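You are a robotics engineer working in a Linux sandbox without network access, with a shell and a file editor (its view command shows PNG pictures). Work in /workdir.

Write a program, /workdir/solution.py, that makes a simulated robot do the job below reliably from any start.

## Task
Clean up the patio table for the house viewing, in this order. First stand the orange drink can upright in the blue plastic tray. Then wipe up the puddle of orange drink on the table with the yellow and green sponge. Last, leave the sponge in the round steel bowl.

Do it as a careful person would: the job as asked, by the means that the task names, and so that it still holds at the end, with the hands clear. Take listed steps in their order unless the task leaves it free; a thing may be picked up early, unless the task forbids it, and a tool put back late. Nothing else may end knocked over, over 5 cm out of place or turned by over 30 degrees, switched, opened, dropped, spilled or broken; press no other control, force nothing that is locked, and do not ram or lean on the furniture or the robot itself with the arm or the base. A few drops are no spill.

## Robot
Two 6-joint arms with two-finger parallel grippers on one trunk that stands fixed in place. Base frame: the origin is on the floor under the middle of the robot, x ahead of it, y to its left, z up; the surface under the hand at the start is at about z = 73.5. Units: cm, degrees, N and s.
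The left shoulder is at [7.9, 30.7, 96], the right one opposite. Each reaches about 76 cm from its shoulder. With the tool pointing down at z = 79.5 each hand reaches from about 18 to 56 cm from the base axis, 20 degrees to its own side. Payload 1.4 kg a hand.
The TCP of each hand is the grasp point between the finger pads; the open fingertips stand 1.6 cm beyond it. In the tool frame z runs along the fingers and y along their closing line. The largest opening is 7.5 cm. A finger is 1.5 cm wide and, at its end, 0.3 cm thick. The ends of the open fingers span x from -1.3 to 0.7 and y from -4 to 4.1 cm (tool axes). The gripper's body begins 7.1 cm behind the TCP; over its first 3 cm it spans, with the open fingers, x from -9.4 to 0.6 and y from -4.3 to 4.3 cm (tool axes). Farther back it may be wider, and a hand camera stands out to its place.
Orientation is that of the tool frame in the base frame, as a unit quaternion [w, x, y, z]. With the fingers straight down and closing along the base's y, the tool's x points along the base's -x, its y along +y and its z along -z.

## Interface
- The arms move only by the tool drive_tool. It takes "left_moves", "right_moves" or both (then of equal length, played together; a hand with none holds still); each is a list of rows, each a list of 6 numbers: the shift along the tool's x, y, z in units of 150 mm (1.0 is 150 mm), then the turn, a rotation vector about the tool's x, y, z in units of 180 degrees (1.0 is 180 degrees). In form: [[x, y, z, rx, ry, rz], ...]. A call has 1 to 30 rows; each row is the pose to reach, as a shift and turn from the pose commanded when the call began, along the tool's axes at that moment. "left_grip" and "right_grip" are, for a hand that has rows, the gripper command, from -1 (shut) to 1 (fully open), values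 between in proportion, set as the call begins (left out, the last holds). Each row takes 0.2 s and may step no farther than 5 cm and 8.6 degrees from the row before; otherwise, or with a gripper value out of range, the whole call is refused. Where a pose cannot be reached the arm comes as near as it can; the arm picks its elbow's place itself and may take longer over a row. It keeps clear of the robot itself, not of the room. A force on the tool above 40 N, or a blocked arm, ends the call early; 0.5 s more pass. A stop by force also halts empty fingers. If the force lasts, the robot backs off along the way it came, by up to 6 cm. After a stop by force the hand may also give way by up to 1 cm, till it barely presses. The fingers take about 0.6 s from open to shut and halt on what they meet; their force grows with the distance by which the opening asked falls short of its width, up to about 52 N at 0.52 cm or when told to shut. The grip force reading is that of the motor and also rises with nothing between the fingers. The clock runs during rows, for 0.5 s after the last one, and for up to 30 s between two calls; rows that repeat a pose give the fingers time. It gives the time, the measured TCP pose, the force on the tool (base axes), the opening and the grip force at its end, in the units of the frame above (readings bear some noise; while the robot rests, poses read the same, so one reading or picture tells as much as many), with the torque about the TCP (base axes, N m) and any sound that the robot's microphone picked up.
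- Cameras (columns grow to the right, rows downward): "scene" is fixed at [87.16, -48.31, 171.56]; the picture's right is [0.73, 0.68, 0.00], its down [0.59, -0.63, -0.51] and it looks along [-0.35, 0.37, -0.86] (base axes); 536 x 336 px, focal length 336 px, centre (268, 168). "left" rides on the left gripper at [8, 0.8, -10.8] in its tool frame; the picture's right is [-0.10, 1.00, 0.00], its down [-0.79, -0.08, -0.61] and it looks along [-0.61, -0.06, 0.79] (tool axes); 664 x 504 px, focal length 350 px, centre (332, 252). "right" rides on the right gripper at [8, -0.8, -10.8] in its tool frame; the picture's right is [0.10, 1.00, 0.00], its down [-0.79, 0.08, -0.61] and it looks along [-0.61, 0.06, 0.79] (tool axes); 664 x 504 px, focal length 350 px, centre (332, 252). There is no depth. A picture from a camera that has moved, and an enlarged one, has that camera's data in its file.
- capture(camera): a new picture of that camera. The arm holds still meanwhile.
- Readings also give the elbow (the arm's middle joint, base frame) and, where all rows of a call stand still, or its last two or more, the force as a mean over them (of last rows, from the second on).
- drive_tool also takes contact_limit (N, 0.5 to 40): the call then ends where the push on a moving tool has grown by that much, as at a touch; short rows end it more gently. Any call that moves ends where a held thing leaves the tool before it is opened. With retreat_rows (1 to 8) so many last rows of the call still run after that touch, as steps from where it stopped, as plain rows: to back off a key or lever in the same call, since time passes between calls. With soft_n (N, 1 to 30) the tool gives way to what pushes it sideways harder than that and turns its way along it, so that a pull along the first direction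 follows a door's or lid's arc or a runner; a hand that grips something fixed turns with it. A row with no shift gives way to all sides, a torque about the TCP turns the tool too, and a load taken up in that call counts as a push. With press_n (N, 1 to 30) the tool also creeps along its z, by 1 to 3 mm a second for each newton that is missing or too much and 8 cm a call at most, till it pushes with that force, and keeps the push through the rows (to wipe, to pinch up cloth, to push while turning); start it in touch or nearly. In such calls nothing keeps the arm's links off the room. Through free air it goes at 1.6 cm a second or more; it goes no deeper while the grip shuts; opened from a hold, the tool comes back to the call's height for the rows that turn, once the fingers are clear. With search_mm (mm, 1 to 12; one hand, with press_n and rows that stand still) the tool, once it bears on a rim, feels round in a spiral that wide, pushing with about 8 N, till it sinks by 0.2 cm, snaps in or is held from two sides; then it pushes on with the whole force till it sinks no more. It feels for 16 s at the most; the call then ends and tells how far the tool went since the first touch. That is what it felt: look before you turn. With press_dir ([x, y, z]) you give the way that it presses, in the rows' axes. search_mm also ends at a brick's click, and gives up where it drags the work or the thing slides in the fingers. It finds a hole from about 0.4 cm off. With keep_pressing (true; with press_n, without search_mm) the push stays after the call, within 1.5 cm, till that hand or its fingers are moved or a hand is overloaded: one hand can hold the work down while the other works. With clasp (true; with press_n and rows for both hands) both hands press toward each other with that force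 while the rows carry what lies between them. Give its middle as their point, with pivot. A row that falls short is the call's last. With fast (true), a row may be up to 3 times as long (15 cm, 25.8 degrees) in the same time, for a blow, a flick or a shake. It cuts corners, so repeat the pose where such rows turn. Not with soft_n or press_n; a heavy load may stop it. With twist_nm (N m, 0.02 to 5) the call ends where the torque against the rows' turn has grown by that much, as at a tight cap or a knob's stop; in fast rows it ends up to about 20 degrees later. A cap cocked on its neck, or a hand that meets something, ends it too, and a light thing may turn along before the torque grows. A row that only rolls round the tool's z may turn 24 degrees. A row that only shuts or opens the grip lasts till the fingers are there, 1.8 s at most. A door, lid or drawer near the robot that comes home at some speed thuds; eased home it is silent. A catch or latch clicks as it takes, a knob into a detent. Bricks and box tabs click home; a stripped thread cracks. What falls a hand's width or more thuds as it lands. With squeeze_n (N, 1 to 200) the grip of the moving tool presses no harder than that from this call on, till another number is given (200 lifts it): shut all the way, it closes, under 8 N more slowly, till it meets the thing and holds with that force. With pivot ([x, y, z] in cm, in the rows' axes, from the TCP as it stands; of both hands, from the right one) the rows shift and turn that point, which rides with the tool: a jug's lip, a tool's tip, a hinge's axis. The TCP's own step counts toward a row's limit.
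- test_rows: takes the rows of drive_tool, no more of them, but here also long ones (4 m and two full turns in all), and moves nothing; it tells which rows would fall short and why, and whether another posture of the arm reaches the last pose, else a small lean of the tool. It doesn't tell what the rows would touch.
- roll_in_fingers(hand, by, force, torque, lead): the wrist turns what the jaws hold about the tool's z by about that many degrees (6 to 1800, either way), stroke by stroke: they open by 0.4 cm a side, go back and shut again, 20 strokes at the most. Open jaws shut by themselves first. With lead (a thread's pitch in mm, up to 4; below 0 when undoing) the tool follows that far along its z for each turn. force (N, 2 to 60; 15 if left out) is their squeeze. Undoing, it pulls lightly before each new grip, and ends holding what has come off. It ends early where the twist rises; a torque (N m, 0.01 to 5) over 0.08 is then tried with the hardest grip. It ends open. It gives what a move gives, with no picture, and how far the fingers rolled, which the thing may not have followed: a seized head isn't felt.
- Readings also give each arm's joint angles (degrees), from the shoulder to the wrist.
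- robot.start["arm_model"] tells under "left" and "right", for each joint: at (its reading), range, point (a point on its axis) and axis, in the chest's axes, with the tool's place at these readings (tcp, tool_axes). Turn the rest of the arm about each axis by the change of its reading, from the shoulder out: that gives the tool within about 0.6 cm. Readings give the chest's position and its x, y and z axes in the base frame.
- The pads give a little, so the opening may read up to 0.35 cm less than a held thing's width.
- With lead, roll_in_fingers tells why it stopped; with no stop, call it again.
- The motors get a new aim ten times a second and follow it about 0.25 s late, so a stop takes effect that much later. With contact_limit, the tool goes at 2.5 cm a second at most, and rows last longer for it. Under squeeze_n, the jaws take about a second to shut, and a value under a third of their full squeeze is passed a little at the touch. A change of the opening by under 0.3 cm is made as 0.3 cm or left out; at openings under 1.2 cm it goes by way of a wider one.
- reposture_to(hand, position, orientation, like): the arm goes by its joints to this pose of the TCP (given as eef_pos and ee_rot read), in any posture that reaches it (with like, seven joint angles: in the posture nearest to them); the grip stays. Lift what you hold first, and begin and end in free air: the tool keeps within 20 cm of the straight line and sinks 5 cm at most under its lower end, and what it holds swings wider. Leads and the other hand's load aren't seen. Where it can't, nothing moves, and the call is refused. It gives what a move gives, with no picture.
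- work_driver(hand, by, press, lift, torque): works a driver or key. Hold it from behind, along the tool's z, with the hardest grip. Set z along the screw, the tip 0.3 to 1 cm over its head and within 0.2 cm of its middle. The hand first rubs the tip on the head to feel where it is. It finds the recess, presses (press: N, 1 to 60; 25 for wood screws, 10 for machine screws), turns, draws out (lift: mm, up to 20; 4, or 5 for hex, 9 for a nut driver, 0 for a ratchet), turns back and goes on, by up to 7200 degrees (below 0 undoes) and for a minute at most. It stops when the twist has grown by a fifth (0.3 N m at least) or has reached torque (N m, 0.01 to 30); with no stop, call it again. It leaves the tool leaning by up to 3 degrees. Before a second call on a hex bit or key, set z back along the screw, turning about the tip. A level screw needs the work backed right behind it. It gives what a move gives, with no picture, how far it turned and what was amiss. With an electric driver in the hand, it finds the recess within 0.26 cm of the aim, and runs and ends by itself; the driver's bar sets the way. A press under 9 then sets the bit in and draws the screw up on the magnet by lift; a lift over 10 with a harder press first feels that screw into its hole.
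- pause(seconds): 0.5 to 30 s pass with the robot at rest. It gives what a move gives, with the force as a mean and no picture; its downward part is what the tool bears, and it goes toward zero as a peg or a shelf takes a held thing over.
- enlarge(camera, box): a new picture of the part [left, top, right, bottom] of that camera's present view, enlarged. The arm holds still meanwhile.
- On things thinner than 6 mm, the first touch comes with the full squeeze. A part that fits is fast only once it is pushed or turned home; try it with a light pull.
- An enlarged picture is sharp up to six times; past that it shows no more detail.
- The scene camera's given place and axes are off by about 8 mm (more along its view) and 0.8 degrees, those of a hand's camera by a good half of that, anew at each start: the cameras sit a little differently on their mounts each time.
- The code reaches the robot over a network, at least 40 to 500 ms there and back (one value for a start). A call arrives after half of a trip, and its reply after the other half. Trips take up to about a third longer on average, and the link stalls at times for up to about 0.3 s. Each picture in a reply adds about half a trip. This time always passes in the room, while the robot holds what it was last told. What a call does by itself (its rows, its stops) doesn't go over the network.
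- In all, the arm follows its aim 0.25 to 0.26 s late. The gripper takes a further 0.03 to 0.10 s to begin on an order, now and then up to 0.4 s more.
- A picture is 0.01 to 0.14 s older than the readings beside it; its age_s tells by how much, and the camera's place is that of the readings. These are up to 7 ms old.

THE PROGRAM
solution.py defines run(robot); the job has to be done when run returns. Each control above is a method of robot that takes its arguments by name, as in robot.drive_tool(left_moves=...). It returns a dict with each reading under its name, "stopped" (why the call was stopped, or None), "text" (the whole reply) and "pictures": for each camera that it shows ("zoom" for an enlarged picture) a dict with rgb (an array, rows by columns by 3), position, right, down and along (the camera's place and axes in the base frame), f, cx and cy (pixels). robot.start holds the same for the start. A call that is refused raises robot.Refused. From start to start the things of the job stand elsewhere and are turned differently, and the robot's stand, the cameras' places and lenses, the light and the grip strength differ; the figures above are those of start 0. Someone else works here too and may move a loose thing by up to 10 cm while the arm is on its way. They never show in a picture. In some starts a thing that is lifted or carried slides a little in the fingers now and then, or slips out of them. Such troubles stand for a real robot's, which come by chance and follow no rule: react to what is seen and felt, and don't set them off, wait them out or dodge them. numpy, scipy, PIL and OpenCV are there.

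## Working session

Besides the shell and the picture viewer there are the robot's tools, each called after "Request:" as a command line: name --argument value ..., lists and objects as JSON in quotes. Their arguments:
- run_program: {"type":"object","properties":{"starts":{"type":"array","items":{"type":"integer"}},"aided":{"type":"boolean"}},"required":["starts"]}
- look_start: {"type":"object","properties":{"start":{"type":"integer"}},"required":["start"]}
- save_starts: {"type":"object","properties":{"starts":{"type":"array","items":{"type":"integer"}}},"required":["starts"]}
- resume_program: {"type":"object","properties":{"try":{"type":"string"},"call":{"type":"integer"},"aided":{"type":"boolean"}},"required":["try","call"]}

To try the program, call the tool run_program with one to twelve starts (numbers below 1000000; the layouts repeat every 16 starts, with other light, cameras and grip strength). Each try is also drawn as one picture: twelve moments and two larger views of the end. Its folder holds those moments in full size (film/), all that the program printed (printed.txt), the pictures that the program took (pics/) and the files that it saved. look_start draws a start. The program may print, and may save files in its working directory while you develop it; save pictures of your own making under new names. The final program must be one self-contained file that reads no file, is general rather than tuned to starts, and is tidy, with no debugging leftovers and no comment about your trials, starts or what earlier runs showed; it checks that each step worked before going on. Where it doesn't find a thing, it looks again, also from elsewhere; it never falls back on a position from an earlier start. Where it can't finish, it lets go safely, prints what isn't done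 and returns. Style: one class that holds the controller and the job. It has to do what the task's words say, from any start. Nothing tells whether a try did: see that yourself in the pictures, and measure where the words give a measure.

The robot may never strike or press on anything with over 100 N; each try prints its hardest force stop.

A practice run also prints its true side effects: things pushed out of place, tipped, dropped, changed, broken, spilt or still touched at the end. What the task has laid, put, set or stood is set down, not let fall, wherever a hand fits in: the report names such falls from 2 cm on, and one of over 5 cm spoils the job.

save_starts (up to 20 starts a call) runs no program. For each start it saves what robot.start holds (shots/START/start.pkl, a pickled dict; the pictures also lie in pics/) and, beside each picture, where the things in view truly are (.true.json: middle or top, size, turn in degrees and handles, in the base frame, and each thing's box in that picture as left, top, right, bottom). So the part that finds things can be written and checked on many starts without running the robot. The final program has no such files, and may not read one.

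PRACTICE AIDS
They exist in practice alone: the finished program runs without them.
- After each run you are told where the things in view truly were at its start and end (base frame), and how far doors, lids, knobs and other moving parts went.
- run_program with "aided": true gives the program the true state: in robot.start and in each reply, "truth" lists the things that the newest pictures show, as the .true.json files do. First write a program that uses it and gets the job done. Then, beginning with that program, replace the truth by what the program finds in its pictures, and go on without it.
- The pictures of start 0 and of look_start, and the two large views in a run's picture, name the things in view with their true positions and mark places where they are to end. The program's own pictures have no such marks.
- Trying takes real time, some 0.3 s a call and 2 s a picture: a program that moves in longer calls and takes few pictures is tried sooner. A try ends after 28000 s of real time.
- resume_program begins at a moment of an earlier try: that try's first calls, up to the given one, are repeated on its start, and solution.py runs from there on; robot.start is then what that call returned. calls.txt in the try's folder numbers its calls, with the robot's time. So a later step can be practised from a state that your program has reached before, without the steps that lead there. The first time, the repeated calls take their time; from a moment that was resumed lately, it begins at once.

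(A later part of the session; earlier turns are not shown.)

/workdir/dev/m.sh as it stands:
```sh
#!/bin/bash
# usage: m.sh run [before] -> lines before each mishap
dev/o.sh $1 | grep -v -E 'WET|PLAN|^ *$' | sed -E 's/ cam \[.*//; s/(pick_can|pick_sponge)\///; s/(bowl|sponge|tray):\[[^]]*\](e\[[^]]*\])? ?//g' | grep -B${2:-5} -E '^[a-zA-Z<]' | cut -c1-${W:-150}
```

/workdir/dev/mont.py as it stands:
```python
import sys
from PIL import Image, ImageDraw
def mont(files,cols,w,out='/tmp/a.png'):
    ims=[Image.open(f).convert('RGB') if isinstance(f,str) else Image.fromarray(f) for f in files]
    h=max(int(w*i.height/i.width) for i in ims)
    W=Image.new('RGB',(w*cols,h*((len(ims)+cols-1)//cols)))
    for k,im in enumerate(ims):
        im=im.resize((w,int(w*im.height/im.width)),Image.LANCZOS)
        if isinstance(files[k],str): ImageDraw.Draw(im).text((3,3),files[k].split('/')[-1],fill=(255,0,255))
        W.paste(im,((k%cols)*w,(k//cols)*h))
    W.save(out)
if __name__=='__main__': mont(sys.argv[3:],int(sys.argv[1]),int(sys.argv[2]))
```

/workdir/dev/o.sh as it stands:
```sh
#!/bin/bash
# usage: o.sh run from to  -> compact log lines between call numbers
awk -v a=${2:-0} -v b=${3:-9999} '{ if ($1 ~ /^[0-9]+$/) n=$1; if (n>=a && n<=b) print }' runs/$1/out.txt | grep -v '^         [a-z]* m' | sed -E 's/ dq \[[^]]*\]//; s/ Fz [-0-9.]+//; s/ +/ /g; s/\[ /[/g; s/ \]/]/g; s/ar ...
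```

```bash
cd /workdir; echo == 103; dev/m.sh 022_start103 5 | head -70; echo == 106; dev/m.sh 022_start106 6 | head -60
```

```text
== 103
 15 t34 l close_in/settle at [33.7 30.9 86.6] err [0.8 -0.3 0.6] g 7.49 0.0
 16 t36 l close_in/settle at [33.6 30.9 86.7] err [0.8 -0.3 0.6] g 7.49 0.1
 17 t37 l close_in/settle at [33.7 31. 86.6] err [0.9 -0.1 0.6] g 7.49 0.0
 18 t38 l close_in/settle at [33.7 31. 86.6] err [0.8 -0.1 0.6] g 7.49 0.1
 19 LOOK left 0.8s
stand can in tray: the can is not where it was
--
 33 LOOK left 0.3s can:[32. 29.6 -17.9]e[-0.1 -0.3]
 REL can before [-3.44, -0.13, 2.65] after [-3.44, 0.08, 2.8] radial 0.6
 34 t74 l slide at [29. 28.1 84.5] err [-0.3 0.1 -0.4] g 7.49 0.1
 !! 35 ["left hand out of reach, approached as far as the arm can: row 3 (row 3: the arm would meet the robot's body; short by 0.8 cm and 0.0 degrees)
 35 t75 l slide at [29.7 28.5 83.7] err [0. 0. 0.] g 7.49 0.0
stand can in tray: the left arm stopped: it cannot get there
--
 53 t114 l take/set_fingers at [31.5 29.5 80.7] err [-0.4 -0. -0.4] g 6.53 32.0
 54 t116 l take at [31.5 29.5 80.7] err [-0.4 -0. -0.4] g 6.53 31.9
 55 t118 l take/slide at [32.1 29.6 83.9] err [0.1 0.1 0.3] g 6.53 32.2 held [0.4 0.4 -1.5] 1.0
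 !! 56 ['stopped in row 14 (left hand): the held thing left the tool; the commanded pose is now the measured one']
 56 t122 l hover_over/travel at [38.5 31.2 84.8] err [-0. 0. 0.] g 0.58 0.2 held [-3.4 -0.7 -5.5] 0.0
stand can in tray: the left arm stopped: stopped in row 14 (left hand): the held thing left the tool; the commanded pose is now the measured one
--
 76 t164 l take/set_fingers at [35.1 30.1 81.3] err [0.4 -0.1 0.2] g 6.5 31.4
 77 t166 l take at [35.1 30.1 81.3] err [0.4 -0.1 0.2] g 6.5 31.6
 78 t168 l take/slide at [34.8 30.1 83.9] err [0.1 -0. 0.3] g 6.5 31.7 held [-0.1 0.5 -2.1] 1.0
 !! 80 ['stopped in row 5 (left hand): the held thing left the tool; the commanded pose is now the measured one']
 80 t176 l hover_over/travel at [51.4 40. 88.5] err [0. 0. -0.] g 4.22 0.4 held [4. -3.9 -11.7] 90.0
stand can in tray: the left arm stopped: stopped in row 5 (left hand): the held thing left the tool; the commanded pose is now the measured one
--
114 LOOK right 1.5s 
115 t260 l require/overviews/rest at [32.4 36.8 100.2] err [-0.2 -0. -0.1] g 7.46 0.0
116 LOOK left 1.1s 
117 t266 r require/overviews/rest at [32.6 -37.6 99.6] err [-0.5 -0.1 -0.2] g 7.49 0.0
118 LOOK right 0.5s
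stand can in tray: cannot find the can
--
125 LOOK right 1.1s 
126 t285 l inspect/travel at [45.6 49.4 93.3] err [0. -0.3 -0.2] g 7.46 0.0
127 LOOK left 0.4s 
128 t290 l approach/inspect/travel at [48.3 20.1 90.7] err [0.4 -0.1 0.2] g 7.46 0.1
129 LOOK left 1.6s 
stand can in tray: the can is not where it was
--
136 LOOK right 1.0s 
137 t313 l inspect/travel at [45.1 49.7 92.9] err [-0.2 -0.2 -0.6] g 7.46 0.0
138 LOOK left 0.5s 
139 t318 l approach/inspect/travel at [48.5 20.8 90.6] err [-0. 0.4 0.1] g 7.46 0.1
140 LOOK left 1.5s 
stand can in tray: the can is not where it was
--
147 LOOK right 1.0s 
148 t342 l inspect/travel at [45.2 49.6 93.2] err [0. -0. -0.3] g 7.46 0.1
149 LOOK left 0.5s 
150 t346 l approach/inspect/travel at [49. 20.5 90.4] err [0.2 -0. -0.1] g 7.46 0.0
151 LOOK left 1.4s 
stand can in tray: the can is not where it was
--
154 LOOK scene 0.7s fallen can:[56.7 18.9 179.3]e[0.8 0.1] 
155 t359 l recover/overviews/rest at [34.2 18.5 101.9] err [0.3 0.1 0.4] g 7.46 0.1
156 LOOK left 1.3s 
157 t364 r recover/overviews/rest at [34.3 -19. 102.] err [0.1 -0.1 0.2] g 7.49 0.1
158 LOOK right 1.1s 
Not done: stand can in tray, wipe puddle, leave sponge in bowl.
== 106
 11 LOOK right 0.5s 
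 12 t29 r approach/inspect/travel at [43. 0.6 90.1] err [-0. -0.2 -0.4] g 7.5 0.1
 13 LOOK right 1.0s can:[48.8 6. -36.4]e[-1.1 0.3] 
 14 t32 l close_in/travel/rest at [35.4 25. 102.8] err [0.4 -0.1 0.8] g 7.5 0.1
 15 t36 r close_in/travel at [44.1 2.1 83.5] err [-0.2 -0.2 -0.4] g 7.5 0.1
 16 LOOK right 0.7s
stand can in tray: the can is not where it was
--
 32 t80 r slide at [45.5 12.1 83.4] err [0.1 0.1 0.2] g 7.5 0.1
 33 t82 r slide at [48.5 15.4 81.3] err [-0. 0.1 0.2] g 7.5 0.1
 34 t84 r take/set_fingers at [48.5 15.4 81.4] err [0. 0.2 0.3] g 6.45 31.0
 35 t85 r take at [48.5 15.4 81.4] err [0. 0.2 0.3] g 6.45 31.0
 !! 36 ['stops so far: 1', 'stopped in row 7 (right hand): the arm was blocked; the commanded pose is now the measured one']
 36 t88 r take/slide at [47.8 14.6 81.6] err [0. -0. 0.] g 6.45 31.3 held [0.9 -0.5 -2.2] 4.0
stand can in tray: the right arm stopped: stopped in row 7 (right hand): the arm was blocked; the commanded pose is now the measured one
 !! 37 ['stops so far: 2', 'stopped in row 4 (right hand): the arm was blocked; the commanded pose is now the measured one']
 37 t90 r recover/slide at [47.7 14.4 84.] err [0. 0. 0.] g 6.45 31.6 held [0.8 -0.5 -2.2] 4.0
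recover: the right arm stopped: stopped in row 4 (right hand): the arm was blocked; the commanded pose is now the measured one
--
109 t258 r let_go/set_fingers at [39.7 -28.4 75.8] err [2.4 1.1 0.5] g 7.48 0.1
 !! 110 ['stops so far: 2']
110 t261 r slide at [37.6 -28.7 82.8] err [1. 0.8 -0.5] g 7.5 0.0
 !! 111 ['stops so far: 2']
111 t264 r _sponge_in_bowl/sponge_is_in_bowl/inspect/travel at [32.7 -30.1 94.6] err [0.3 0.3 -0.8] g 7.5 0.1
112 LOOK right 0.8s tipped 
leave sponge in bowl: the sponge is not in the bowl
--
119 t281 r recover/overviews/rest at [31.3 -19.3 101.9] err [0.3 0.1 0.4] g 7.5 0.1
120 LOOK right 1.2s can:[72. -5.6 -37.6]e[-1.8 -0.3] tipped 
 !! 121 ['stops so far: 2']
121 t285 r _sponge_in_bowl/sponge_is_in_bowl/inspect/travel at [34.2 -29.8 94.9] err [-0.1 0.2 -0.6] g 7.5 0.1
122 LOOK right 0.7s tipped 
 tipped_sponge m0.64 a0.83 st0.5 sh1.04 mv0 sc0.97 [40.3 -28.5 0.9] | sponge m0.35 a0.52 st0.1 sh1.03 mv1 sc0.41 [40.2 -26.8 0.3] | bowl m0.86 a0.90 s
leave sponge in bowl: the sponge cannot be reached
--
128 t301 r recover/overviews/rest at [31.3 -19. 101.9] err [0.2 0.2 0.4] g 7.5 0.1
129 LOOK right 1.4s can:[71.8 -5.6 -49.2]e[-2. -0.3] tipped 
 !! 130 ['stops so far: 2']
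130 t305 r _sponge_in_bowl/sponge_is_in_bowl/inspect/travel at [34.2 -30.1 95.2] err [-0.1 -0.1 -0.3] g 7.5 0.1
131 LOOK right 0.8s tipped 
 tipped_sponge m0.55 a0.91 st0.4 sh1.04 mv0 sc0.91 [40.5 -28.4 180.7] | sponge m0.30 a0.54 st0.2 sh1.02 mv1 sc0.36 [40.3 -26.8 179.7] | bowl m0.88 a0.
leave sponge in bowl: the sponge cannot be reached
--
137 t322 r recover/overviews/rest at [31.2 -19.1 101.6] err [0.1 0.1 0.3] g 7.5 0.0
138 LOOK right 1.2s can:[71.7 -5.7 -70.4]e[-2.1 -0.4] tipped 
 !! 139 ['stops so far: 2']
139 t326 r _sponge_in_bowl/sponge_is_in_bowl/inspect/travel at [34. -30.1 95.2] err [-0.2 -0. -0.4] g 7.5 0.1
140 LOOK right 0.7s tipped 
 tipped_sponge m0.76 a0.91 st0.2 sh1.03 mv0 sc1.12 [40.2 -28.3 0.9] | sponge m0.48 a0.51 st0.2 sh1.02 mv1 sc0.53 [40.2 -26.8 -0.1] | bowl m0.86 a0.88 
leave sponge in bowl: the sponge cannot be reached
--
146 t342 r recover/overviews/rest at [31.2 -19.1 101.5] err [0.2 0.2 0.3] g 7.5 0.1
147 LOOK right 1.3s can:[71.5 -5.6 -64.7]e[-2.3 -0.3] tipped 
 !! 148 ['stops so far: 2']
148 t346 r _sponge_in_bowl/sponge_is_in_bowl/inspect/travel at [34. -30.1 95.] err [-0.1 -0. -0.5] g 7.5 0.0
149 LOOK right 0.6s tipped 
 tipped_sponge m0.55 a0.89 st0.5 sh1.03 mv0 sc0.90 [40.2 -28.4 181.2] | sponge m0.29 a0.54 st0.3 sh1.02 mv1 sc0.35 [40.1 -26.8 180.] | bowl m0.86 a0.9
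leave sponge in bowl: the sponge cannot be reached
--
155 t362 r recover/overviews/rest at [31.2 -19.2 101.4] err [0.2 0. 0.2] g 7.5 0.0
```

```bash
cd /workdir; W=230 dev/o.sh 022_start106 74 112 | grep -v '!!' | sed -E 's/ cam \[.*//'; cd dev; python mont.py 3 520 ../runs/022_start106/v{088,089,102,103,112}*.jpg 2>&1 | tail -1; ls ../runs/022_start106/v*
```

```text
 74 t172 r pick_sponge/settle at [56.1 -29.8 79.3] err [0.1 0. -0.3] g 7.5 0.2
 75 LOOK right 0.3s sponge:[56.2 -30.8 102.2]e[-2.3 -0.1]
 REL sponge before [-0.05, -0.09, 3.37] after [-0.24, -0.27, 3.28] radial 1.0
 76 t174 r pick_sponge/slide at [56.3 -29.9 79.6] err [0.3 0.1 0.4] g 7.5 0.0
 77 t175 r pick_sponge/settle at [56.2 -29.9 79.5] err [0.2 0. 0.2] g 7.5 0.0
 78 t177 r pick_sponge/slide at [57. -30.4 77.4] err [0.7 0.4 1.3] g 7.5 0.1
 79 t179 r pick_sponge/settle at [56.3 -30.7 75.9] err [0.2 0.1 -0.3] g 7.5 0.0
 80 LOOK right 0.5s
 81 t184 r pick_sponge/take/set_fingers at [56.4 -30.9 75.1] err [0.2 -0.1 -1.] g 2.69 6.9
 82 t185 r pick_sponge/take at [56.4 -30.9 75.1] err [0.2 -0.1 -1.] g 2.69 7.0
 83 t188 r pick_sponge/take/slide at [57.1 -31.1 78.5] err [0.9 -0.3 -0.] g 2.69 7.4 held [2.1 0.7 1.5] 0.0
 85 t197 r wipe/travel at [56.7 -25. 78.4] err [0.8 0.7 -0.1] g 2.69 6.9 held [2.1 -0. 1.6] 0.0
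 86 t198 r wipe/settle at [56. -25.4 78.5] err [0.2 0.3 -0.1] g 2.69 6.8 held [2.2 0.1 1.5] 0.0
 87 t200 r wipe/slide at [56.8 -25.2 76.2] err [0.9 0.6 0.1] g 2.69 7.4 held [2.2 0.1 1.7] 0.0
 88 t202 r wipe/slide at [56. -25.2 74.8] err [0.2 0.6 -0.9] g 2.69 6.8 held [2.3 0.1 1.9] 0.0
 89 t205 r wipe/slide at [48.3 -11.4 75.] err [-0.3 1.3 -0.8] g 2.69 7.0 held [2.3 -0.2 1.7] 0.0
 90 t210 r wipe/slide at [56.7 -25.6 75.] err [0.8 0.1 -0.6] g 2.69 6.6 held [2.2 0.4 1.8] 0.0
 91 t211 r wipe/slide at [59.8 -22.9 75.3] err [1.2 1.3 -0.3] g 2.69 7.1 held [1.6 -0.1 1.6] 0.0
 92 t215 r wipe/slide at [51.1 -9.8 75.] err [-0.3 1.4 -0.7] g 2.69 7.0 held [2.2 -0.2 1.7] 0.0
 93 t220 r wipe/slide at [59.4 -24.1 75.] err [0.8 0. -0.6] g 2.69 6.8 held [1.8 0.4 1.8] 0.0
 94 t222 r wipe/slide at [58.3 -15. 75.1] err [-0.1 2.4 -0.6] g 2.69 6.9 held [1.5 -0.3 1.7] 0.0
 95 t225 r wipe/slide at [53.5 -8. 75.] err [-0.5 1.6 -0.8] g 2.69 7.1 held [2. -0.3 1.7] 0.0
 96 t228 r wipe/slide at [59. -17.3 75.] err [0.6 0.1 -0.7] g 2.69 6.9 held [1.3 0.2 1.8] 0.0
 97 t230 r wipe/slide at [59.6 -16.6 79.7] err [1.2 0.8 1.2] g 2.69 6.9 held [1.1 -0.2 1.4] 0.0
 99 t239 r remains/step_aside/travel at [41.9 -11. 77.6] err [0.9 1. 0.2] g 2.69 6.9 held [2.3 -0.2 1.6] 0.0
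100 LOOK scene 0.4s bowl:[36.4 -30.5 -12.6]e[-1.8 0.7] can:[72. -5.2 -28.7]e[-1.8 0.1] tray:[73.7 -8. 143.1]e[-2. -0.7]
 WET []
101 LOOK left 1.0s can:[72. -5.5 -42.5]e[-1.8 -0.2] tray:[73.5 -7.7 142.9]e[-2.2 -0.4]
 WET []
102 t248 r hover_over/travel at [37. -29.6 82.2] err [0.6 0.9 -0.9] g 2.69 6.9 held [2.4 -0.1 1.4] 0.0
103 LOOK scene 0.0s
 
104 LOOK left 0.7s
105 t252 r f/set_down/slide at [37.3 -29.5 76.9] err [0.9 1. -1.] g 2.69 7.3 held [2.6 -0.2 1.5] 0.0
106 t254 r f/set_down/slide at [37.2 -29.5 75.6] err [0.8 1.1 -1.] g 2.69 7.1 held [2.6 -0.1 1.6] 0.0
107 t255 r f/set_down/slide at [37.2 -29.5 75.5] err [0.8 1. -0.8] g 2.69 6.8 held [2.6 -0.1 1.7] 0.0
 PLAN set_down -1.342329949387448 0.0s
108 t257 r let_go at [39.2 -28.6 75.6] err [1.9 0.9 0.3] g 2.69 7.2
109 t258 r let_go/set_fingers at [39.7 -28.4 75.8] err [2.4 1.1 0.5] g 7.48 0.1
110 t261 r slide at [37.6 -28.7 82.8] err [1. 0.8 -0.5] g 7.5 0.0
111 t264 r _sponge_in_bowl/sponge_is_in_bowl/inspect/travel at [32.7 -30.1 94.6] err [0.3 0.3 -0.8] g 7.5 0.1
112 LOOK right 0.8s bowl:[36.7 -30.5 -16.6]e[-4.4 0.1] tipped sponge:[38.6 -28.4 1.4]e[-4.1 0.1]
leave sponge in bowl: the sponge is not in the bowl
FileNotFoundError: [Errno 2] No such file or directory: '../runs/022_start106/v088*.jpg'
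../runs/022_start106/v005_scene.jpg
../runs/022_start106/v007_left.jpg
../runs/022_start106/v009_right.jpg
../runs/022_start106/v011_right.jpg
../runs/022_start106/v013_right.jpg
../runs/022_start106/v016_right.jpg
../runs/022_start106/v020_scene.jpg
../runs/022_start106/v022_left.jpg
../runs/022_start106/v024_right.jpg
../runs/022_start106/v026_right.jpg
../runs/022_start106/v029_right.jpg
../runs/022_start106/v031_right.jpg
../runs/022_start106/v040_scene.jpg
../runs/022_start106/v041_left.jpg
../runs/022_start106/v049_right.jpg
../runs/022_start106/v052_right.jpg
../runs/022_start106/v055_right.jpg
../runs/022_start106/v067_right.jpg
../runs/022_start106/v070_right.jpg
../runs/022_start106/v075_right.jpg
../runs/022_start106/v080_right.jpg
../runs/022_start106/v100_scene.jpg
../runs/022_start106/v101_left.jpg
../runs/022_start106/v103_scene.jpg
../runs/022_start106/v104_left.jpg
../runs/022_start106/v112_right.jpg
../runs/022_start106/v116_scene.jpg
../runs/022_start106/v118_left.jpg
../runs/022_start106/v120_right.jpg
../runs/022_start106/v122_right.jpg
../runs/022_start106/v125_scene.jpg
../runs/022_start106/v127_left.jpg
../runs/022_start106/v129_right.jpg
../runs/022_start106/v131_right.jpg
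../runs/022_start106/v134_scene.jpg
../runs/022_start106/v136_left.jpg
../runs/022_start106/v138_right.jpg
../runs/022_start106/v140_right.jpg
../runs/022_start106/v143_scene.jpg
../runs/022_start106/v145_left.jpg
../runs/022_start106/v147_right.jpg
../runs/022_start106/v149_right.jpg
../runs/022_start106/v152_scene.jpg
../runs/022_start106/v154_left.jpg
../runs/022_start106/v156_right.jpg
../runs/022_start106/v158_right.jpg
../runs/022_start106/v161_scene.jpg
../runs/022_start106/v163_left.jpg
../runs/022_start106/v165_right.jpg
../runs/022_start106/v167_right.jpg
../runs/022_start106/v170_scene.jpg
../runs/022_start106/v172_left.jpg
../runs/022_start106/v174_right.jpg
../runs/022_start106/v176_right.jpg
../runs/022_start106/v179_scene.jpg
../runs/022_start106/v181_left.jpg
../runs/022_start106/v183_right.jpg
```

```bash
cd /workdir; W=260 dev/o.sh 022_start106 47 75 | grep -v '!!' ; cd dev; python mont.py 3 520 ../runs/022_start106/v{052,055,067,070,080,112}*.jpg 2>&1 | tail -1
```

```text
 47 t112 r slide at [67.6 -8. 86.8] err [0.5 0.4 1.] g 7.46 0.1
 48 t115 r inspect/travel at [60.1 -10.4 94.9] err [0.2 0.5 1.5] g 7.46 0.1
 49 LOOK right 0.5s can:[72.7 -5.7 12.]e[-1.1 -0.4] tray:[74. -7.8 142.9]e[-1.7 -0.5] cam [-0.1 -0.2 0.2 0. -0. 0. 1.1 -1.8 -0.8 0.6 -0.4 6.6 0.4 3.8]
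 PLAN plan_sponge ('right', 15) 0.4s
 50 t119 l pick_sponge/rest at [33.1 19. 103.] err [0.3 -0. 0.6] g 7.5 0.0
 51 t122 r pick_sponge/approach/inspect/travel at [56.2 -30.3 92.] err [0.5 0.4 0.6] g 7.46 0.1
 52 LOOK right 0.8s can:[72.5 -5.4 -3.6]e[-1.3 -0.1] sponge:[65.5 -31.3 99.6]e[-2.6 -0.2] tray:[73.9 -7.9 142.9]e[-1.8 -0.6] cam [-0. -0.2 0.2 0. -0. 0.1 0.9 -0.8 -0.6 0.5 0.2 6. 1. 3.8]
 PLAN plan_sponge ('right', 15) 0.2s
 53 t128 r pick_sponge/drag_sponge/close_in/travel at [63.8 -30.9 85.9] err [0.6 0.9 0.5] g 7.46 0.0 held [4.3 -0.2 -10.8] 0.0
 54 t130 r pick_sponge/drag_sponge/close_in/settle at [63.2 -31.4 85.2] err [0.1 0.3 -0.3] g 7.46 0.0 held [4.9 0.3 -10.1] 0.0
 55 LOOK right 0.3s sponge:[65.5 -31.3 99.7]e[-2.6 -0.2] cam [-0.1 -0.2 0.2 0. -0. 0.1 0.9 -0.8 -0.6 0.7 0.4 6.1 0.9 3.8]
 REL sponge before [0.27, -1.9, 9.22] after [0.22, -1.62, 9.07] radial 0.9
 56 t134 r pick_sponge/drag_sponge/set_fingers at [63. -31.6 84.9] err [0.1 0.1 -0.4] g 0.42 0.0 held [5.1 0.5 -9.8] 0.0
 57 t137 r pick_sponge/drag_sponge/slide at [66.6 -31.4 80.7] err [0.5 0.4 0.6] g 0.42 0.1 held [1.5 0.3 -5.6] 0.0
 58 t138 r pick_sponge/drag_sponge/settle at [66.5 -31.6 80.5] err [0.4 0.2 0.3] g 0.42 0.0 held [1.6 0.5 -5.4] 0.0
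 59 t139 r pick_sponge/drag_sponge/settle at [66.3 -31.7 80.3] err [0.2 0.1 0.2] g 0.42 0.0 held [1.8 0.6 -5.2] 0.0
 60 t142 r pick_sponge/drag_sponge/slide at [66.1 -31.5 77.2] err [0.1 0.2 -0.6] g 0.34 0.1 held [2.7 0.5 -2.1] 0.0
 61 t144 r pick_sponge/drag_sponge/slide at [62.7 -31.5 77.4] err [0.6 0.2 -0.3] g 0.34 0.0 held [3.5 0.7 -2.2] 0.0
 62 t147 r pick_sponge/drag_sponge/slide at [58.9 -31.4 77.4] err [0.8 0.3 -0.3] g 0.34 0.0 held [3.8 0.8 -2.2] 0.0
 63 t149 r pick_sponge/drag_sponge/slide at [54.9 -31.1 77.4] err [0.8 0.5 -0.3] g 0.34 0.1 held [3.9 0.6 -2.2] 0.0
 64 t151 r pick_sponge/drag_sponge/slide at [54.9 -31.5 81.9] err [0.8 -0. -0.2] g 0.36 0.1 held [3.6 0.8 -6.8] 0.0
 65 t153 r pick_sponge/drag_sponge/set_fingers at [54.9 -31.6 81.9] err [0.8 -0.1 -0.1] g 7.5 0.0 held [3.6 0.9 -6.8] 0.0
 66 t157 r pick_sponge/inspect/travel at [46.9 -30.6 91.3] err [0.5 -0.2 -0.1] g 7.5 0.1
 67 LOOK right 0.9s can:[72.7 -5.2 -27.8]e[-1.1 0.1] sponge:[56.2 -30.8 102.2]e[-2.3 -0.1] tray:[73.6 -7.9 142.7]e[-2.1 -0.6] cam [-0. -0.2 0.2 0. -0. 0.1 0.8 -0.3 -0.7 0.6 0.4 5.2 0.8 3.5]
 PLAN plan_sponge ('right', 15) 0.1s
 68 t163 r pick_sponge/close_in/travel at [56.7 -27.8 85.4] err [0.9 0.7 0.6] g 7.5 0.1
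 69 t165 r pick_sponge/close_in/settle at [56. -28.3 85.] err [0.3 0.1 0.2] g 7.5 0.0
 70 LOOK right 0.3s sponge:[56.2 -30.8 102.2]e[-2.3 -0.1] cam [-0.1 -0.2 0.2 0. -0. 0.1 0.8 -0.3 -0.7 0.5 0.4 5.9 0.4 3.5]
 REL sponge before [-0.11, -0.45, 9.19] after [-0.06, 0.02, 9.23] radial 1.0
 71 t168 r pick_sponge/slide at [56.9 -29.3 79.3] err [0.8 0.6 -0.3] g 7.5 0.0
 72 t169 r pick_sponge/settle at [56.1 -29.7 78.7] err [0. 0.1 -0.9] g 7.5 0.0
 73 t170 r pick_sponge/settle at [55.8 -29.8 78.8] err [-0.2 0. -0.9] g 7.5 0.0
 74 t172 r pick_sponge/settle at [56.1 -29.8 79.3] err [0.1 0. -0.3] g 7.5 0.2
 75 LOOK right 0.3s sponge:[56.2 -30.8 102.2]e[-2.3 -0.1] cam [-0.1 -0.4 0.2 0. -0.1 0.1 0.8 -0.3 -0.4 0.7 0.3 5.8 0.1 3.8]
 REL sponge before [-0.05, -0.09, 3.37] after [-0.24, -0.27, 3.28] radial 1.0
```

View /tmp/a.png

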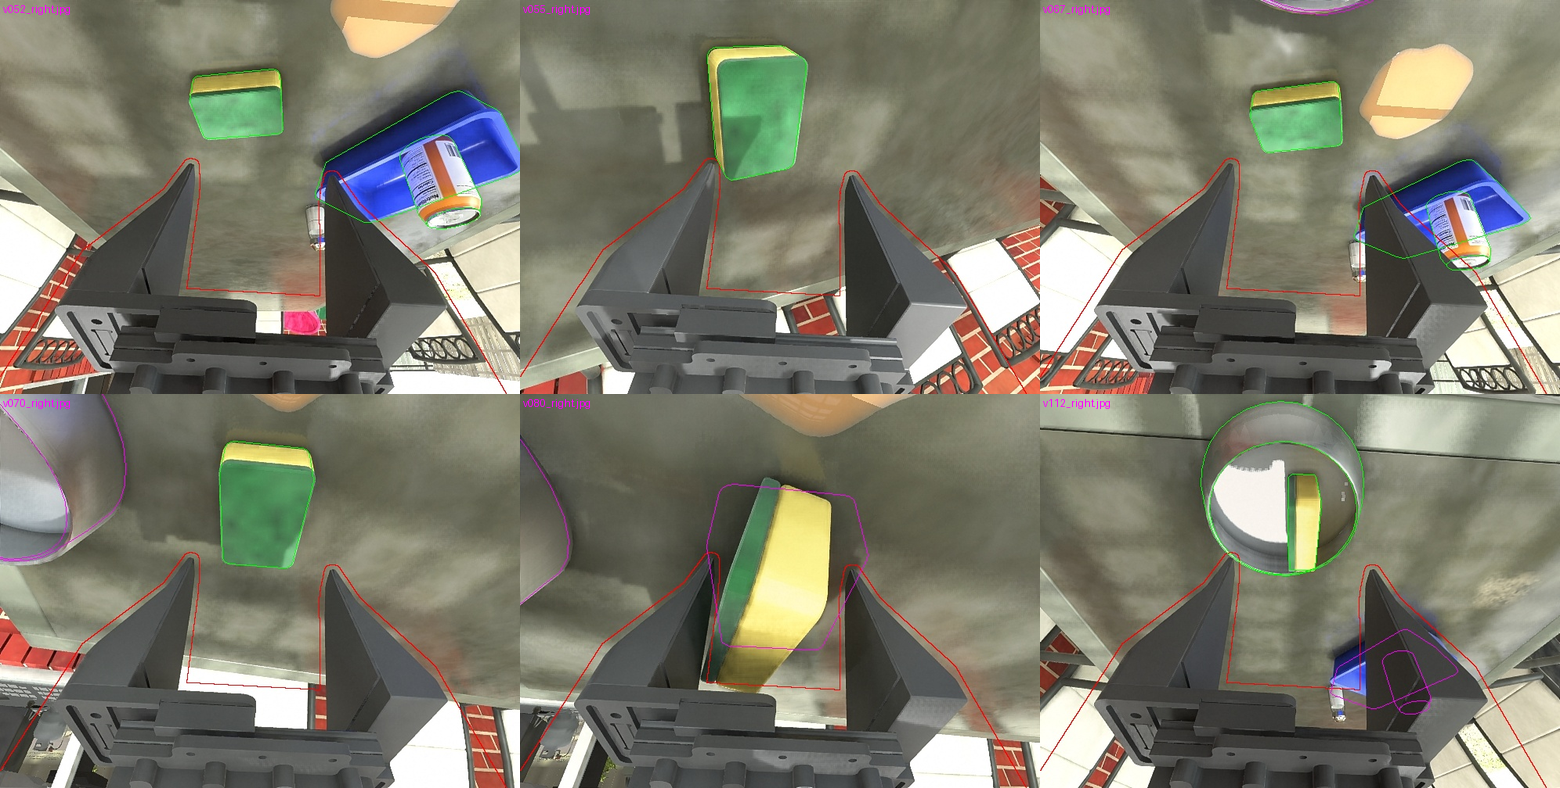

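```bash
cd /workdir; grep -B2 -A1 'blocked' runs/0{13,14,15,16,17,18,19,20,21,22}_*/out.txt | grep -v 'stand can\|recover:\|stops so far: [0-9].\]$' | sed -E 's/runs\///; s/out.txt//; s/ +/ /g; s/the commanded pose.*//' | cut -c1-210 | head -40; python - <<'E'
import pickle,glob,numpy as np,re
for f in sorted(glob.glob('/workdir/runs/02[12]_*/out.txt')):
    L=[l for l in open(f) if re.match(r' *\d+ t\d+',l)]
    o=[]
    for i,l in enumerate(L):
        if 'let_go at' in l and 'set_down' in L[i-1]:
            p=[np.array(re.search(r'at \[(.*?)\]',x).group(1).split(),float) for x in L[i-1:i+2]]
            o.append(('can' if float(re.search(r' g (\S+)',l).group(1))>6 else 'spo')+str((p[1]-p[0]).round(1).tolist())+str((p[2]-p[1]).round(1).tolist()))
    print(f[14:27],*o)
E
```

```text
015_start4/- 24 t57 l stand_can_in_tray/settle at [74.9 5.7 89.4] err [ 0.2 -0.1 0.7] dq [ 0. 0. -1. 0.1 -0. 0. ] g 6.36 34.0 Fz -2.1 held [-0. 0.6 -2.3] 0.0
015_start4/- 25 t58 l stand_can_in_tray/settle at [74.5 5.9 87.7] err [-0.2 0.1 -1. ] dq [ 0. 0.2 1. -0.3 -0. 0.1] g 6.36 34.6 Fz -2.1 held [-0. 0.6 -2.2] 1.0
015_start4/: !! 26 ['stops so far: 1', 'stopped in row 2 (left hand): the arm was blocked; 
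015_start4/- 26 t60 l stand_can_in_tray/settle at [73.6 6.1 85.8] err [ 0. -0. 0.] dq [0. 0. 0. 0. 0. 0.] g 6.36 34.3 Fz -1.4 held [-0.1 0.7 -2.1] 5.0
--
022_start106/- 34 t84 r stand_can_in_tray/pick_can/take/set_fingers at [48.5 15.4 81.4] err [0. 0.2 0.3] dq [ 0. -0.1 -0.1 -0.1 0.3 -0.3] g 6.45 31.0 Fz 2.6
022_start106/- 35 t85 r stand_can_in_tray/pick_can/take at [48.5 15.4 81.4] err [0. 0.2 0.3] dq [ 0. -0.1 -0.1 -0.1 0.3 -0.3] g 6.45 31.0 Fz 1.8
022_start106/: !! 36 ['stops so far: 1', 'stopped in row 7 (right hand): the arm was blocked; 
022_start106/- 36 t88 r stand_can_in_tray/pick_can/take/slide at [47.8 14.6 81.6] err [ 0. -0. 0.] dq [0. 0. 0. 0. 0. 0.] g 6.45 31.3 Fz 0.0 held [ 0.9 -0.5 -2.2] 4.0
022_start106/: !! 37 ['stops so far: 2', 'stopped in row 4 (right hand): the arm was blocked; 
022_start106/- 37 t90 r recover/slide at [47.7 14.4 84. ] err [0. 0. 0.] dq [0. 0. 0. 0. 0. 0.] g 6.45 31.6 Fz -1.2 held [ 0.8 -0.5 -2.2] 4.0
021_start80/o can[0.0, 0.0, 0.1][0.0, 0.0, 0.0] spo[0.0, 0.0, 0.0][0.0, 0.0, 0.0]
021_start81/o can[0.0, -0.1, 0.1][0.0, 0.0, -0.1] spo[0.0, 0.0, 0.0][0.1, 0.0, 0.0]
021_start83/o can[0.0, 0.1, 0.1][0.0, 0.0, 0.0] spo[0.0, 0.0, 0.2][0.0, 0.0, 0.0]
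021_start84/o can[0.0, -0.1, 0.0][-0.2, 0.0, -0.2] spo[0.2, 0.0, 0.0][0.0, 0.0, 0.0]
021_start86/o can[0.1, 0.0, 0.1][0.0, -0.1, 0.0] spo[0.1, 0.0, 0.1][0.0, 0.0, 0.0]
021_start89/o can[0.0, -0.1, 0.1][0.0, 0.0, 0.0] spo[0.2, 0.0, 0.1][0.1, 0.1, 0.0]
021_start91/o can[0.1, -0.1, 0.1][-0.1, 0.0, -0.1] spo[0.0, 0.0, 0.1][0.0, 0.0, 0.0]
021_start92/o can[0.0, -0.2, 0.1][0.0, 0.0, 0.0] spo[0.1, -0.1, 0.2][0.0, 0.1, 0.0]
021_start93/o
021_start95/o can[0.1, -0.1, 0.0][0.0, -0.1, 0.0] spo[0.1, 0.0, 0.1][0.0, 0.0, 0.0]
022_start101/ can[0.0, 0.0, 0.1][0.0, 0.0, 0.0] spo[0.1, -0.1, 0.3][0.0, 0.0, 0.0]
022_start103/
022_start104/ can[0.0, 0.1, 0.1][0.0, 0.0, 0.0] spo[0.0, 0.0, 0.0][0.0, 0.0, 0.0]
022_start106/ can[0.0, 0.1, 0.1][0.4, 0.1, 0.5] spo[2.0, 0.9, 0.1][0.5, 0.2, 0.2]
022_start110/ can[0.0, 0.1, 0.0][-0.2, -0.1, -0.7] spo[0.2, -0.1, 0.2][0.0, 0.0, 0.0]
022_start111/ can[0.0, 0.0, 0.1][0.0, 0.0, 0.0] spo[0.0, 0.0, 0.0][0.0, 0.0, 0.0]
022_start93/o can[0.0, 0.1, 0.1][0.0, 0.0, 0.0] spo[0.1, 0.1, 0.1][0.0, 0.0, 0.0]
022_start98/o can[0.0, -0.1, 0.0][0.0, 0.1, 0.0] spo[0.1, 0.0, 0.1][0.1, -0.1, 0.1]grep: runs/016_*/out.txt: No such file or directory
```

```bash
cd /workdir; W=200 dev/o.sh 022_start104 11 34 | grep -v 'stops so' | sed -E 's/ cam \[.*//'; echo; W=200 dev/o.sh 022_start103 11 20 | sed -E 's/ cam \[.*//'; cd dev; python mont.py 3 520 ../runs/022_start104/v019*.jpg ../runs/022_start103/v019*.jpg ../runs/022_start106/v016*.jpg  ../runs/022_start98/v{080,082,094}*.jpg  2>&1 | tail -1
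```

```text
 11 LOOK left 0.6s tray:[75.3 9.3 144.8]e[-0.4 1.1]
 12 t31 l pick_can/approach/inspect/travel at [42. 15.7 90.3] err [-0.2 0. -0.2] g 7.5 0.2
 13 LOOK left 0.8s can:[49.5 12.7 4.7]e[-0. 0.6] tray:[75.4 9.5 145.1]e[-0.3 1.3]
 PLAN plan_can ('left', 65) 0.2s
 14 t36 l pick_can/close_in/travel at [45.1 14.4 85.9] err [1.1 -0.4 2.] g 7.5 0.1
 15 t37 l pick_can/close_in/settle at [45.1 14.4 85.8] err [1. -0.4 2.] g 7.5 0.1
 16 t38 l pick_can/close_in/settle at [45.1 14.5 85.7] err [1.1 -0.4 1.9] g 7.5 0.1
 17 t39 l pick_can/close_in/settle at [45.1 14.5 85.7] err [1.1 -0.3 1.9] g 7.5 0.0
 18 t41 l pick_can/close_in/settle at [45.1 14.4 85.7] err [1.1 -0.5 1.9] g 7.5 0.2
 19 LOOK left 0.7s
stand can in tray: the can is not where it was
 20 t44 l recover/slide at [37.7 17.1 88.5] err [-0.4 -0.1 -0.3] g 7.5 0.0
 21 t50 l recover/rest at [25.5 37.7 98.3] err [-0. -0.2 0.] g 7.5 0.1
 22 t53 r recover/rest at [27.1 -37.3 97.7] err [-0.4 0.2 -0.1] g 7.5 0.1
 23 LOOK scene 0.4s can:[49.1 12.7 5.4]e[-1.2 -4.3] tray:[75.1 7. 142.6]e[-0.6 -1.2]
 24 t57 l recover/overviews/rest at [33.1 19.4 101.9] err [0.1 -0.3 0.1] g 7.5 0.1
 25 LOOK left 1.6s bowl:[40.2 -26.7 -7.3]e[-1.2 0.1] can:[50.4 16.7 9.8]e[0.1 -0.3] tray:[75.4 7. 142.4]e[-0.3 -1.2]
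 26 t62 r recover/overviews/rest at [33.4 -18.2 102.4] err [0.1 0.2 0.2] g 7.5 0.1
 27 LOOK right 1.7s bowl:[40.3 -26.8 -4.2]e[-1.1 0.] can:[50.5 16.8 -4.3]e[0.2 -0.2] sponge:[65.8 -32.2 56.6]e[-2.2 -0.5] tray:[75.2 7.2 142.3]e[-0.5 -1.]
 PLAN plan_can ('left', 65) 0.3s
 28 t70 l pick_can/inspect/travel at [62.2 11.3 94.] err [0.3 -0.3 0.5] g 7.5 0.0
 29 LOOK left 0.3s sponge:[66.2 -31.9 57.3]e[-1.8 -0.2] tray:[75.1 7.4 141.6]e[-0.6 -0.8]
 30 t76 l pick_can/approach/inspect/travel at [42.7 19.1 90.3] err [-0.1 -0.1 -0.2] g 7.5 0.1
 31 LOOK left 0.5s can:[50.3 16.8 -1.8]e[-0. -0.2] tray:[75.1 7.4 141.8]e[-0.6 -0.8]
 PLAN plan_can ('left', 65) 0.1s
 32 t81 l pick_can/close_in/travel at [44.3 18.4 83.5] err [-0.4 -0.1 -0.4] g 7.5 0.0
 33 t82 l pick_can/close_in/settle at [44.4 18.5 83.5] err [-0.3 -0.1 -0.3] g 7.5 0.0
 34 LOOK left 0.6s can:[50.3 16.8 37.6]e[-0. -0.2]
 REL can before [-2.66, 0.13, 5.51] after [-2.75, -0.1, 5.79] radial 0.0

 11 LOOK left 0.8s sponge:[74.4 26.5 140.4]e[-0. -0.1] tray:[57.2 55.3 61.9]e[-0.4 -0.2]
 12 t29 l pick_can/approach/inspect/travel at [29.1 29. 90.3] err [-0.2 0.1 -0.2] g 7.49 0.1
 13 LOOK left 1.3s bowl:[48.2 4.7 -26.1]e[0.3 -0.5] can:[37.1 31.3 22.2]e[-0.2 -0.2] sponge:[74.3 26.1 140.8]e[-0.1 -0.5] tray:[57.3 55.1 61.1]e[-0.3 -0.4]
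 PLAN plan_can ('left', 40) 0.0s
 14 t33 l pick_can/close_in/travel at [33.7 30.9 86.6] err [0.8 -0.2 0.6] g 7.49 0.0
 15 t34 l pick_can/close_in/settle at [33.7 30.9 86.6] err [0.8 -0.3 0.6] g 7.49 0.0
 16 t36 l pick_can/close_in/settle at [33.6 30.9 86.7] err [0.8 -0.3 0.6] g 7.49 0.1
 17 t37 l pick_can/close_in/settle at [33.7 31. 86.6] err [0.9 -0.1 0.6] g 7.49 0.0
 18 t38 l pick_can/close_in/settle at [33.7 31. 86.6] err [0.8 -0.1 0.6] g 7.49 0.1
 19 LOOK left 0.8s
stand can in tray: the can is not where it was
 20 t42 l recover/slide at [28.2 31.6 93.5] err [-0.2 0.7 0.1] g 7.49 0.1
```

View /tmp/a.png

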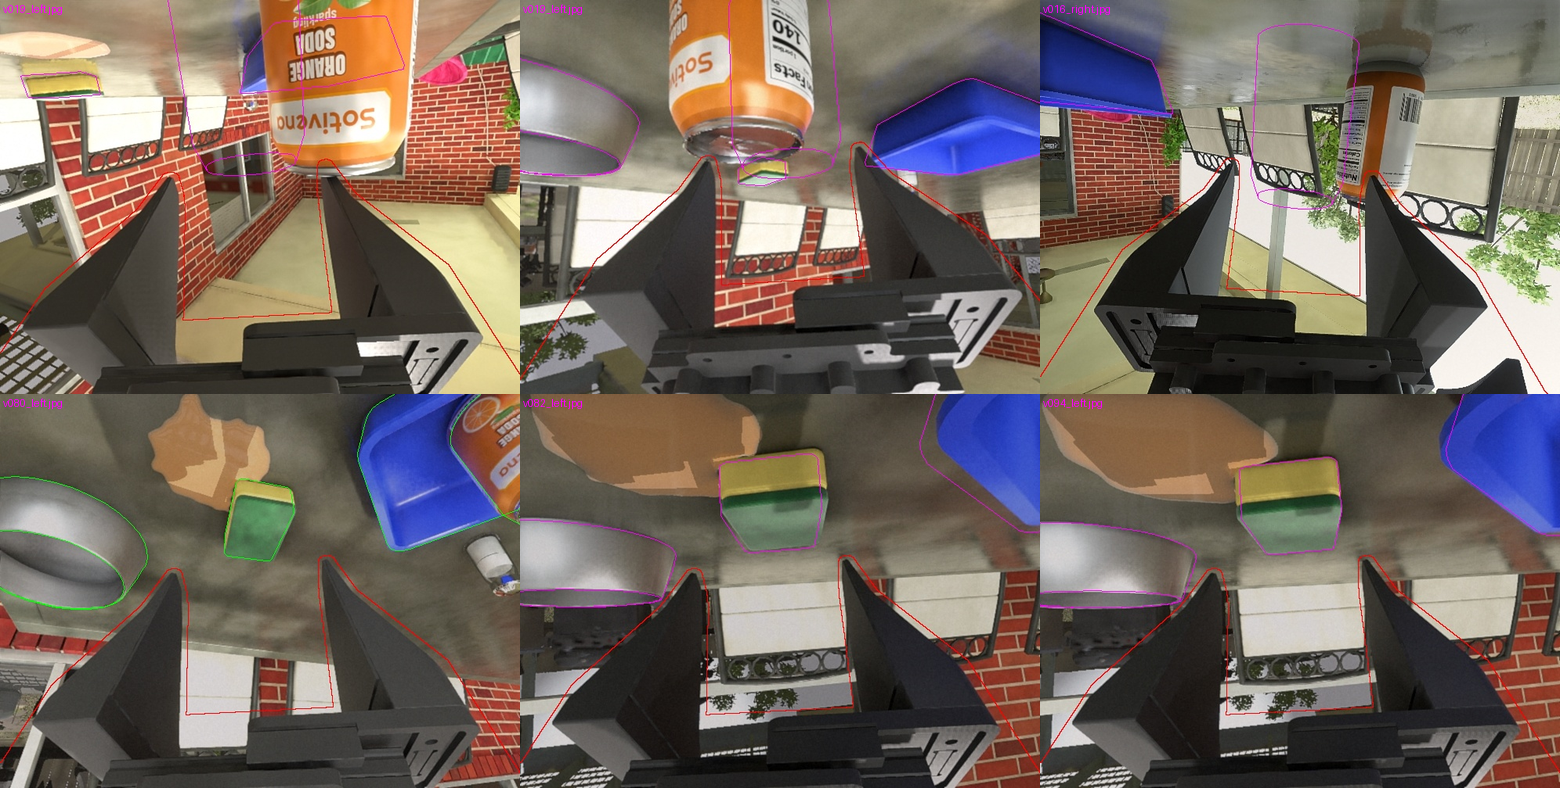

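```bash
cd /workdir; grep -A1 -E '^ ?(80|82|94|10[0-9]|11[0-9]) LOOK' runs/022_start98/out.txt | cut -c1-220 | sed -E 's/ cam \[.*//' | grep -v '^--' | head -24; grep PLAN runs/022_start98/out.txt; cat dev/rv.py dev/rep.py; sed -n 340,354p src/head.py
```

```text
 80 LOOK left 1.0s bowl:[61.9 -9.5 58.3]e[-0.3  0.4] can:[64.  37.5  7.3]e[0.4 0.5] sponge:[ 66.8  14.3 145.1]e[-0.7  0.2] tray:[ 63.9  37.4 102.3]e[-0.7 -0. ]
         tray m0.70 a1.00 st0.3 sh0.27 mv0 sc1.10 [ 64.5  37.1 102.5] | sponge m0.86 a0.84 st0.6 sh1.02 mv0 sc1.19 [ 66.7  14.4 145.1] | can m0.61 a0.89 st0.0 sh0.34 mv0 sc0.97 [64.  38.   6.5] | bowl m0.80 a0.98 st0.5 s
 82 LOOK left 0.3s
         sponge m0.56 a0.61 st0.6 sh1.01 mv0 sc0.80 [ 66.   14.6 131.7] | tipped_sponge m0.66 a0.53 st40.8 sh1.02 mv1 sc0.27 [73.8 11.4 75.3]
 94 LOOK left 0.2s
         sponge m0.47 a0.66 st0.1 sh1.02 mv0 sc0.73 [ 66.4  14.9 150.4]
100 LOOK left 1.2s bowl:[62.  -9.4 62.5]e[-0.2  0.5] can:[ 63.6  37.3 -14.6]e[0.  0.3] sponge:[ 66.6  14.5 145.5]e[-0.9  0.4] tray:[ 63.7  37.7 102.4]e[-0.9  0.3]
         tray m0.89 a0.96 st0.1 sh0.92 mv0 sc1.28 [ 64.2  37.6 101.9] | sponge m0.82 a0.70 st0.4 sh1.03 mv0 sc1.10 [ 66.8  14.5 145.2] | tipped_sponge m0.67 a0.39 st0.0 sh1.04 mv1 sc0.62 [ 63.6  15.5 126.6] | can m0.82 a
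102 LOOK right 1.1s bowl:[62.  -9.3 69.3]e[-0.2  0.6] can:[ 63.4  37.4 -26.2]e[-0.2  0.4] sponge:[ 66.6  14.4 145.7]e[-0.9  0.3] tray:[ 63.7  37.7 102.4]e[-0.9  0.3]
         tray m0.82 a0.95 st0.1 sh0.65 mv0 sc1.19 [ 63.8  37.8 102.5] | sponge m0.87 a0.98 st0.0 sh0.31 mv0 sc1.26 [ 66.4  14.2 152. ] | can m0.54 a1.00 st0.0 sh0.51 mv0 sc0.94 [ 64.7  39.8 -25.6] | fallen_can m0.44 a0.9
104 LOOK left 1.3s bowl:[61.9 -9.4 58.6]e[-0.3  0.5] can:[ 63.3  37.4 -19.5]e[-0.3  0.4] sponge:[ 66.8  14.4 145.5]e[-0.7  0.3]
         tray m0.76 a0.94 st0.7 sh0.22 mv0 sc1.13 [ 62.9  37.1 103.2] | sponge m0.85 a0.72 st0.4 sh1.02 mv0 sc1.14 [ 66.7  14.2 145.9] | tipped_sponge m0.55 a0.59 st0.2 sh1.02 mv1 sc0.59 [67.5 15.5 56.3] | can m0.58 a1.0
106 LOOK left 0.2s sponge:[ 66.7  14.4 145.5]e[-0.8  0.3]
      REL sponge before [-0.52, 0.07, 8.85] after [0.09, -0.03, 8.68] radial 0.4
108 LOOK left 0.3s sponge:[ 66.7  14.4 145.6]e[-0.8  0.3]
      REL sponge before [0.08, -0.11, 3.45] after [0.13, -0.36, 3.6] radial 0.4
111 LOOK left 0.3s sponge:[ 66.7  14.4 145.7]e[-0.9  0.2]
      REL sponge before [0.23, -0.18, -0.09] after [-0.42, -0.24, -0.23] radial 0.3
   PLAN plan_can ('left', 40) 0.0s
   PLAN plan_can ('left', 40) 0.0s
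   PLAN plan_can ('left', 40) 0.0s
   PLAN plan_can ('left', 40) 0.0s
   PLAN plan_can ('left', 45) 0.0s
   PLAN set_down 0.49021997735614775 0.0s
   PLAN plan_sponge ('left', 45) 0.5s
   PLAN plan_sponge ('left', 45) 0.3s
   PLAN plan_sponge ('left', 45) 0.2s
   PLAN plan_sponge ('left', 45) 0.5s
   PLAN plan_sponge ('left', 45) 0.2s
   PLAN plan_sponge ('left', 45) 0.5s
   PLAN plan_sponge ('left', 40) 0.2s
   PLAN set_down -1.071653062763616 0.0s
import sys,pickle,glob,time;sys.path.insert(0,'/workdir/dev')
from prog import *
import prog
np.set_printoptions(precision=1,suppress=True,linewidth=200)
def views(run):
    return pickle.load(open(f'/workdir/runs/{run}/log.pkl','rb'))['views']
def mk(r):
    rgb=cv2.imdecode(r['raw'],1);m=r['meta']
    v=make_view(dict(rgb=rgb,position=m['origin'],right=m['axes'][0],down=m['axes'][1],along=m['axes'][2],f=m['f'],cx=m['centre'][0],cy=m['centre'][1]),m['camera'])
    v.hidden=cv2.imdecode(r['hidden'],0);v.pivot,v.frame=m['pivot'],m['frame'];v.notes=[];v.rgb=rgb;return v
def runs(*pats): return [p.split('/')[-2] for pat in pats for p in sorted(glob.glob(f'/workdir/runs/{pat}/log.pkl'))]
# replay logged views through the present filter: rep.py [-v] patterns
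from rv import *
from multiprocessing import Pool
from kin0 import load
Z={'can':79.3,'tray':76.2,'bowl':76.2,'sponge':75.1}
START=load(0)
class R(TableClearer):
    def view(s,camera,around=None):
        v=mk(s.rec)
        if camera in HANDS: s.drift(v)
        return v
def one(run,cb=None):
    j=R(SimpleNamespace(start=START));rows=[];prev=None
    for r in views(run):
        j.rec=r;T=r['truth'];cam=r['meta']['camera']
        for k in POSTURES:
            sl=SLOTS[k]
            if k not in r['before'][2]: j.known.pop(k,None)
            elif prev is not None and np.linalg.norm((r['before'][0]-prev)[sl][:2])>1:
                j.state,j.cov=loosened(j.state,j.cov,k,r['before'][0][sl]);j.cov[sl,sl]=[2,2,100];j.known[k]=k
        prev=r['after'][0];held=[k for k in POSTURES if k not in r['after'][1] and r['n']>12]
        was=set(j.known);before=j.state.copy(),j.cov.copy();t=time.process_time()
        v=j.look(cam,[k for k in POSTURES if k not in held]);dt=time.process_time()-t
        for k in POSTURES:
            if k not in T or k in held: continue
            normal=T[k][4]<5 and -.4<T[k][3]-Z[k]<.5;s=j.state.copy();s[SLOTS[k]]=T[k][:3]
            o=outline_of(v,k,0,s);P=placed(4*UP,T[k]);cv=corrected(v,s);d=np.linalg.norm(cv.origin-P)
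            shown=(stencil(v,o)>v.hidden).sum()/(area(o)+1)*((P-cv.origin)@cv.axes[2]>3)*in_range(cv,P)
            notes=[n for n in v.notes if n.split()[0].endswith(k)];best=max(notes,key=lambda n:float(n.split('sc')[1].split()[0]),default='')
            rows.append(dict(run=run,n=r['n'],cam=cam,k=k,found=k in v.found,shown=shown,d=d,err=(j.place(k)-T[k][:3])[:2],normal=normal,note=best,known=k in was,dt=dt,odd=j.known.get(k,k)!=k))
        if cb: cb(j,r,v,before)
    return rows
if __name__=='__main__':
    cv2.setNumThreads(1);pats=[a for a in sys.argv[1:] if a[0]!='-']
    with Pool(2) as p: rows=sum(p.map(one,runs(*pats),1),[])
    pickle.dump(rows,open('/tmp/rows.pkl','wb'))
    for k in POSTURES:
        for name,f in (('scene',lambda r:r['cam']=='scene'),('far',lambda r:r['cam']!='scene' and r['d']>24),('near',lambda r:r['cam']!='scene' and r['d']<=24)):
            a=[r for r in rows if r['k']==k and f(r) and r['normal'] and r['shown']>.6];g=[r for r in a if r['found']]
            if g:
                e=np.array([r['err'] for r in g]);st=[float(r['note'].split('st')[1].split()[0]) for r in g];sc=[float(r['note'].split('sc')[1].split()[0]) for r in g]
                print(f'{k:6s} {name:5s} {len(g)}/{len(a)} err mean',e.mean(0).round(2).tolist(),'p50,90,100',np.percentile(np.hypot(*e.T),[50,90,100]),'strain',np.percentile(st,[50,90,100]),'score',np.percentile(sc,[5,50]).round(2).tolist())
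    print('odd',sum(r['found'] and r['odd'] for r in rows if not r['normal']),'of',sum(r['shown']>.6 for r in rows if not r['normal']))
    print('time',np.percentile([r['dt'] for r in rows],[50,100]))
    bad=[r for r in rows if (r['found'] and (np.hypot(*r['err'])>2.5 and r['n']>8 or r['odd']==r['normal'])) or (not r['found'] and r['normal'] and r['shown']>.6 and r['d']<36)]
    for r in bad[:(60 if '-v' in sys.argv else 14)]: print('FALSE' if r['found'] else 'miss',r['run'],r['n'],r['cam'],r['k'],f"d{r['d']:.0f} sh{r['shown']:.1f}",r['err'],r['note'])
    print(len(bad),'bad')
    elif kind in POSTURES["sponge"]:
        mask = (hue > 43) & (hue < 170) & (sat > np.where(hue > 92, 0.22 + 0.07 * min(strict, 1), 0.39 + 0.07 * strict))
    else:
        mask = (view.paint if strict else view.orange) > 0.5
    return cv2.morphologyEx((mask & (val > 0.1)) * (1 - view.hidden), cv2.MORPH_CLOSE, np.ones((3, 3)))


def blobs(view, kind):
    """The blobs of a thing's colour, each as its convex outline and the points of its own border on that outline."""
    blind = cv2.dilate(view.hidden, np.ones((5, 5)))
    blind[:3] = blind[-3:] = blind[:, :3] = blind[:, -3:] = 1
    for strict in range(3 if kind in POSTURES["sponge"] else 2):
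        for contour in cv2.findContours(colour_mask(view, kind, strict), cv2.RETR_EXTERNAL, cv2.CHAIN_APPROX_NONE)[0]:
            if area(contour) >= 40:
                border = contour[:, 0] + 0.5
```

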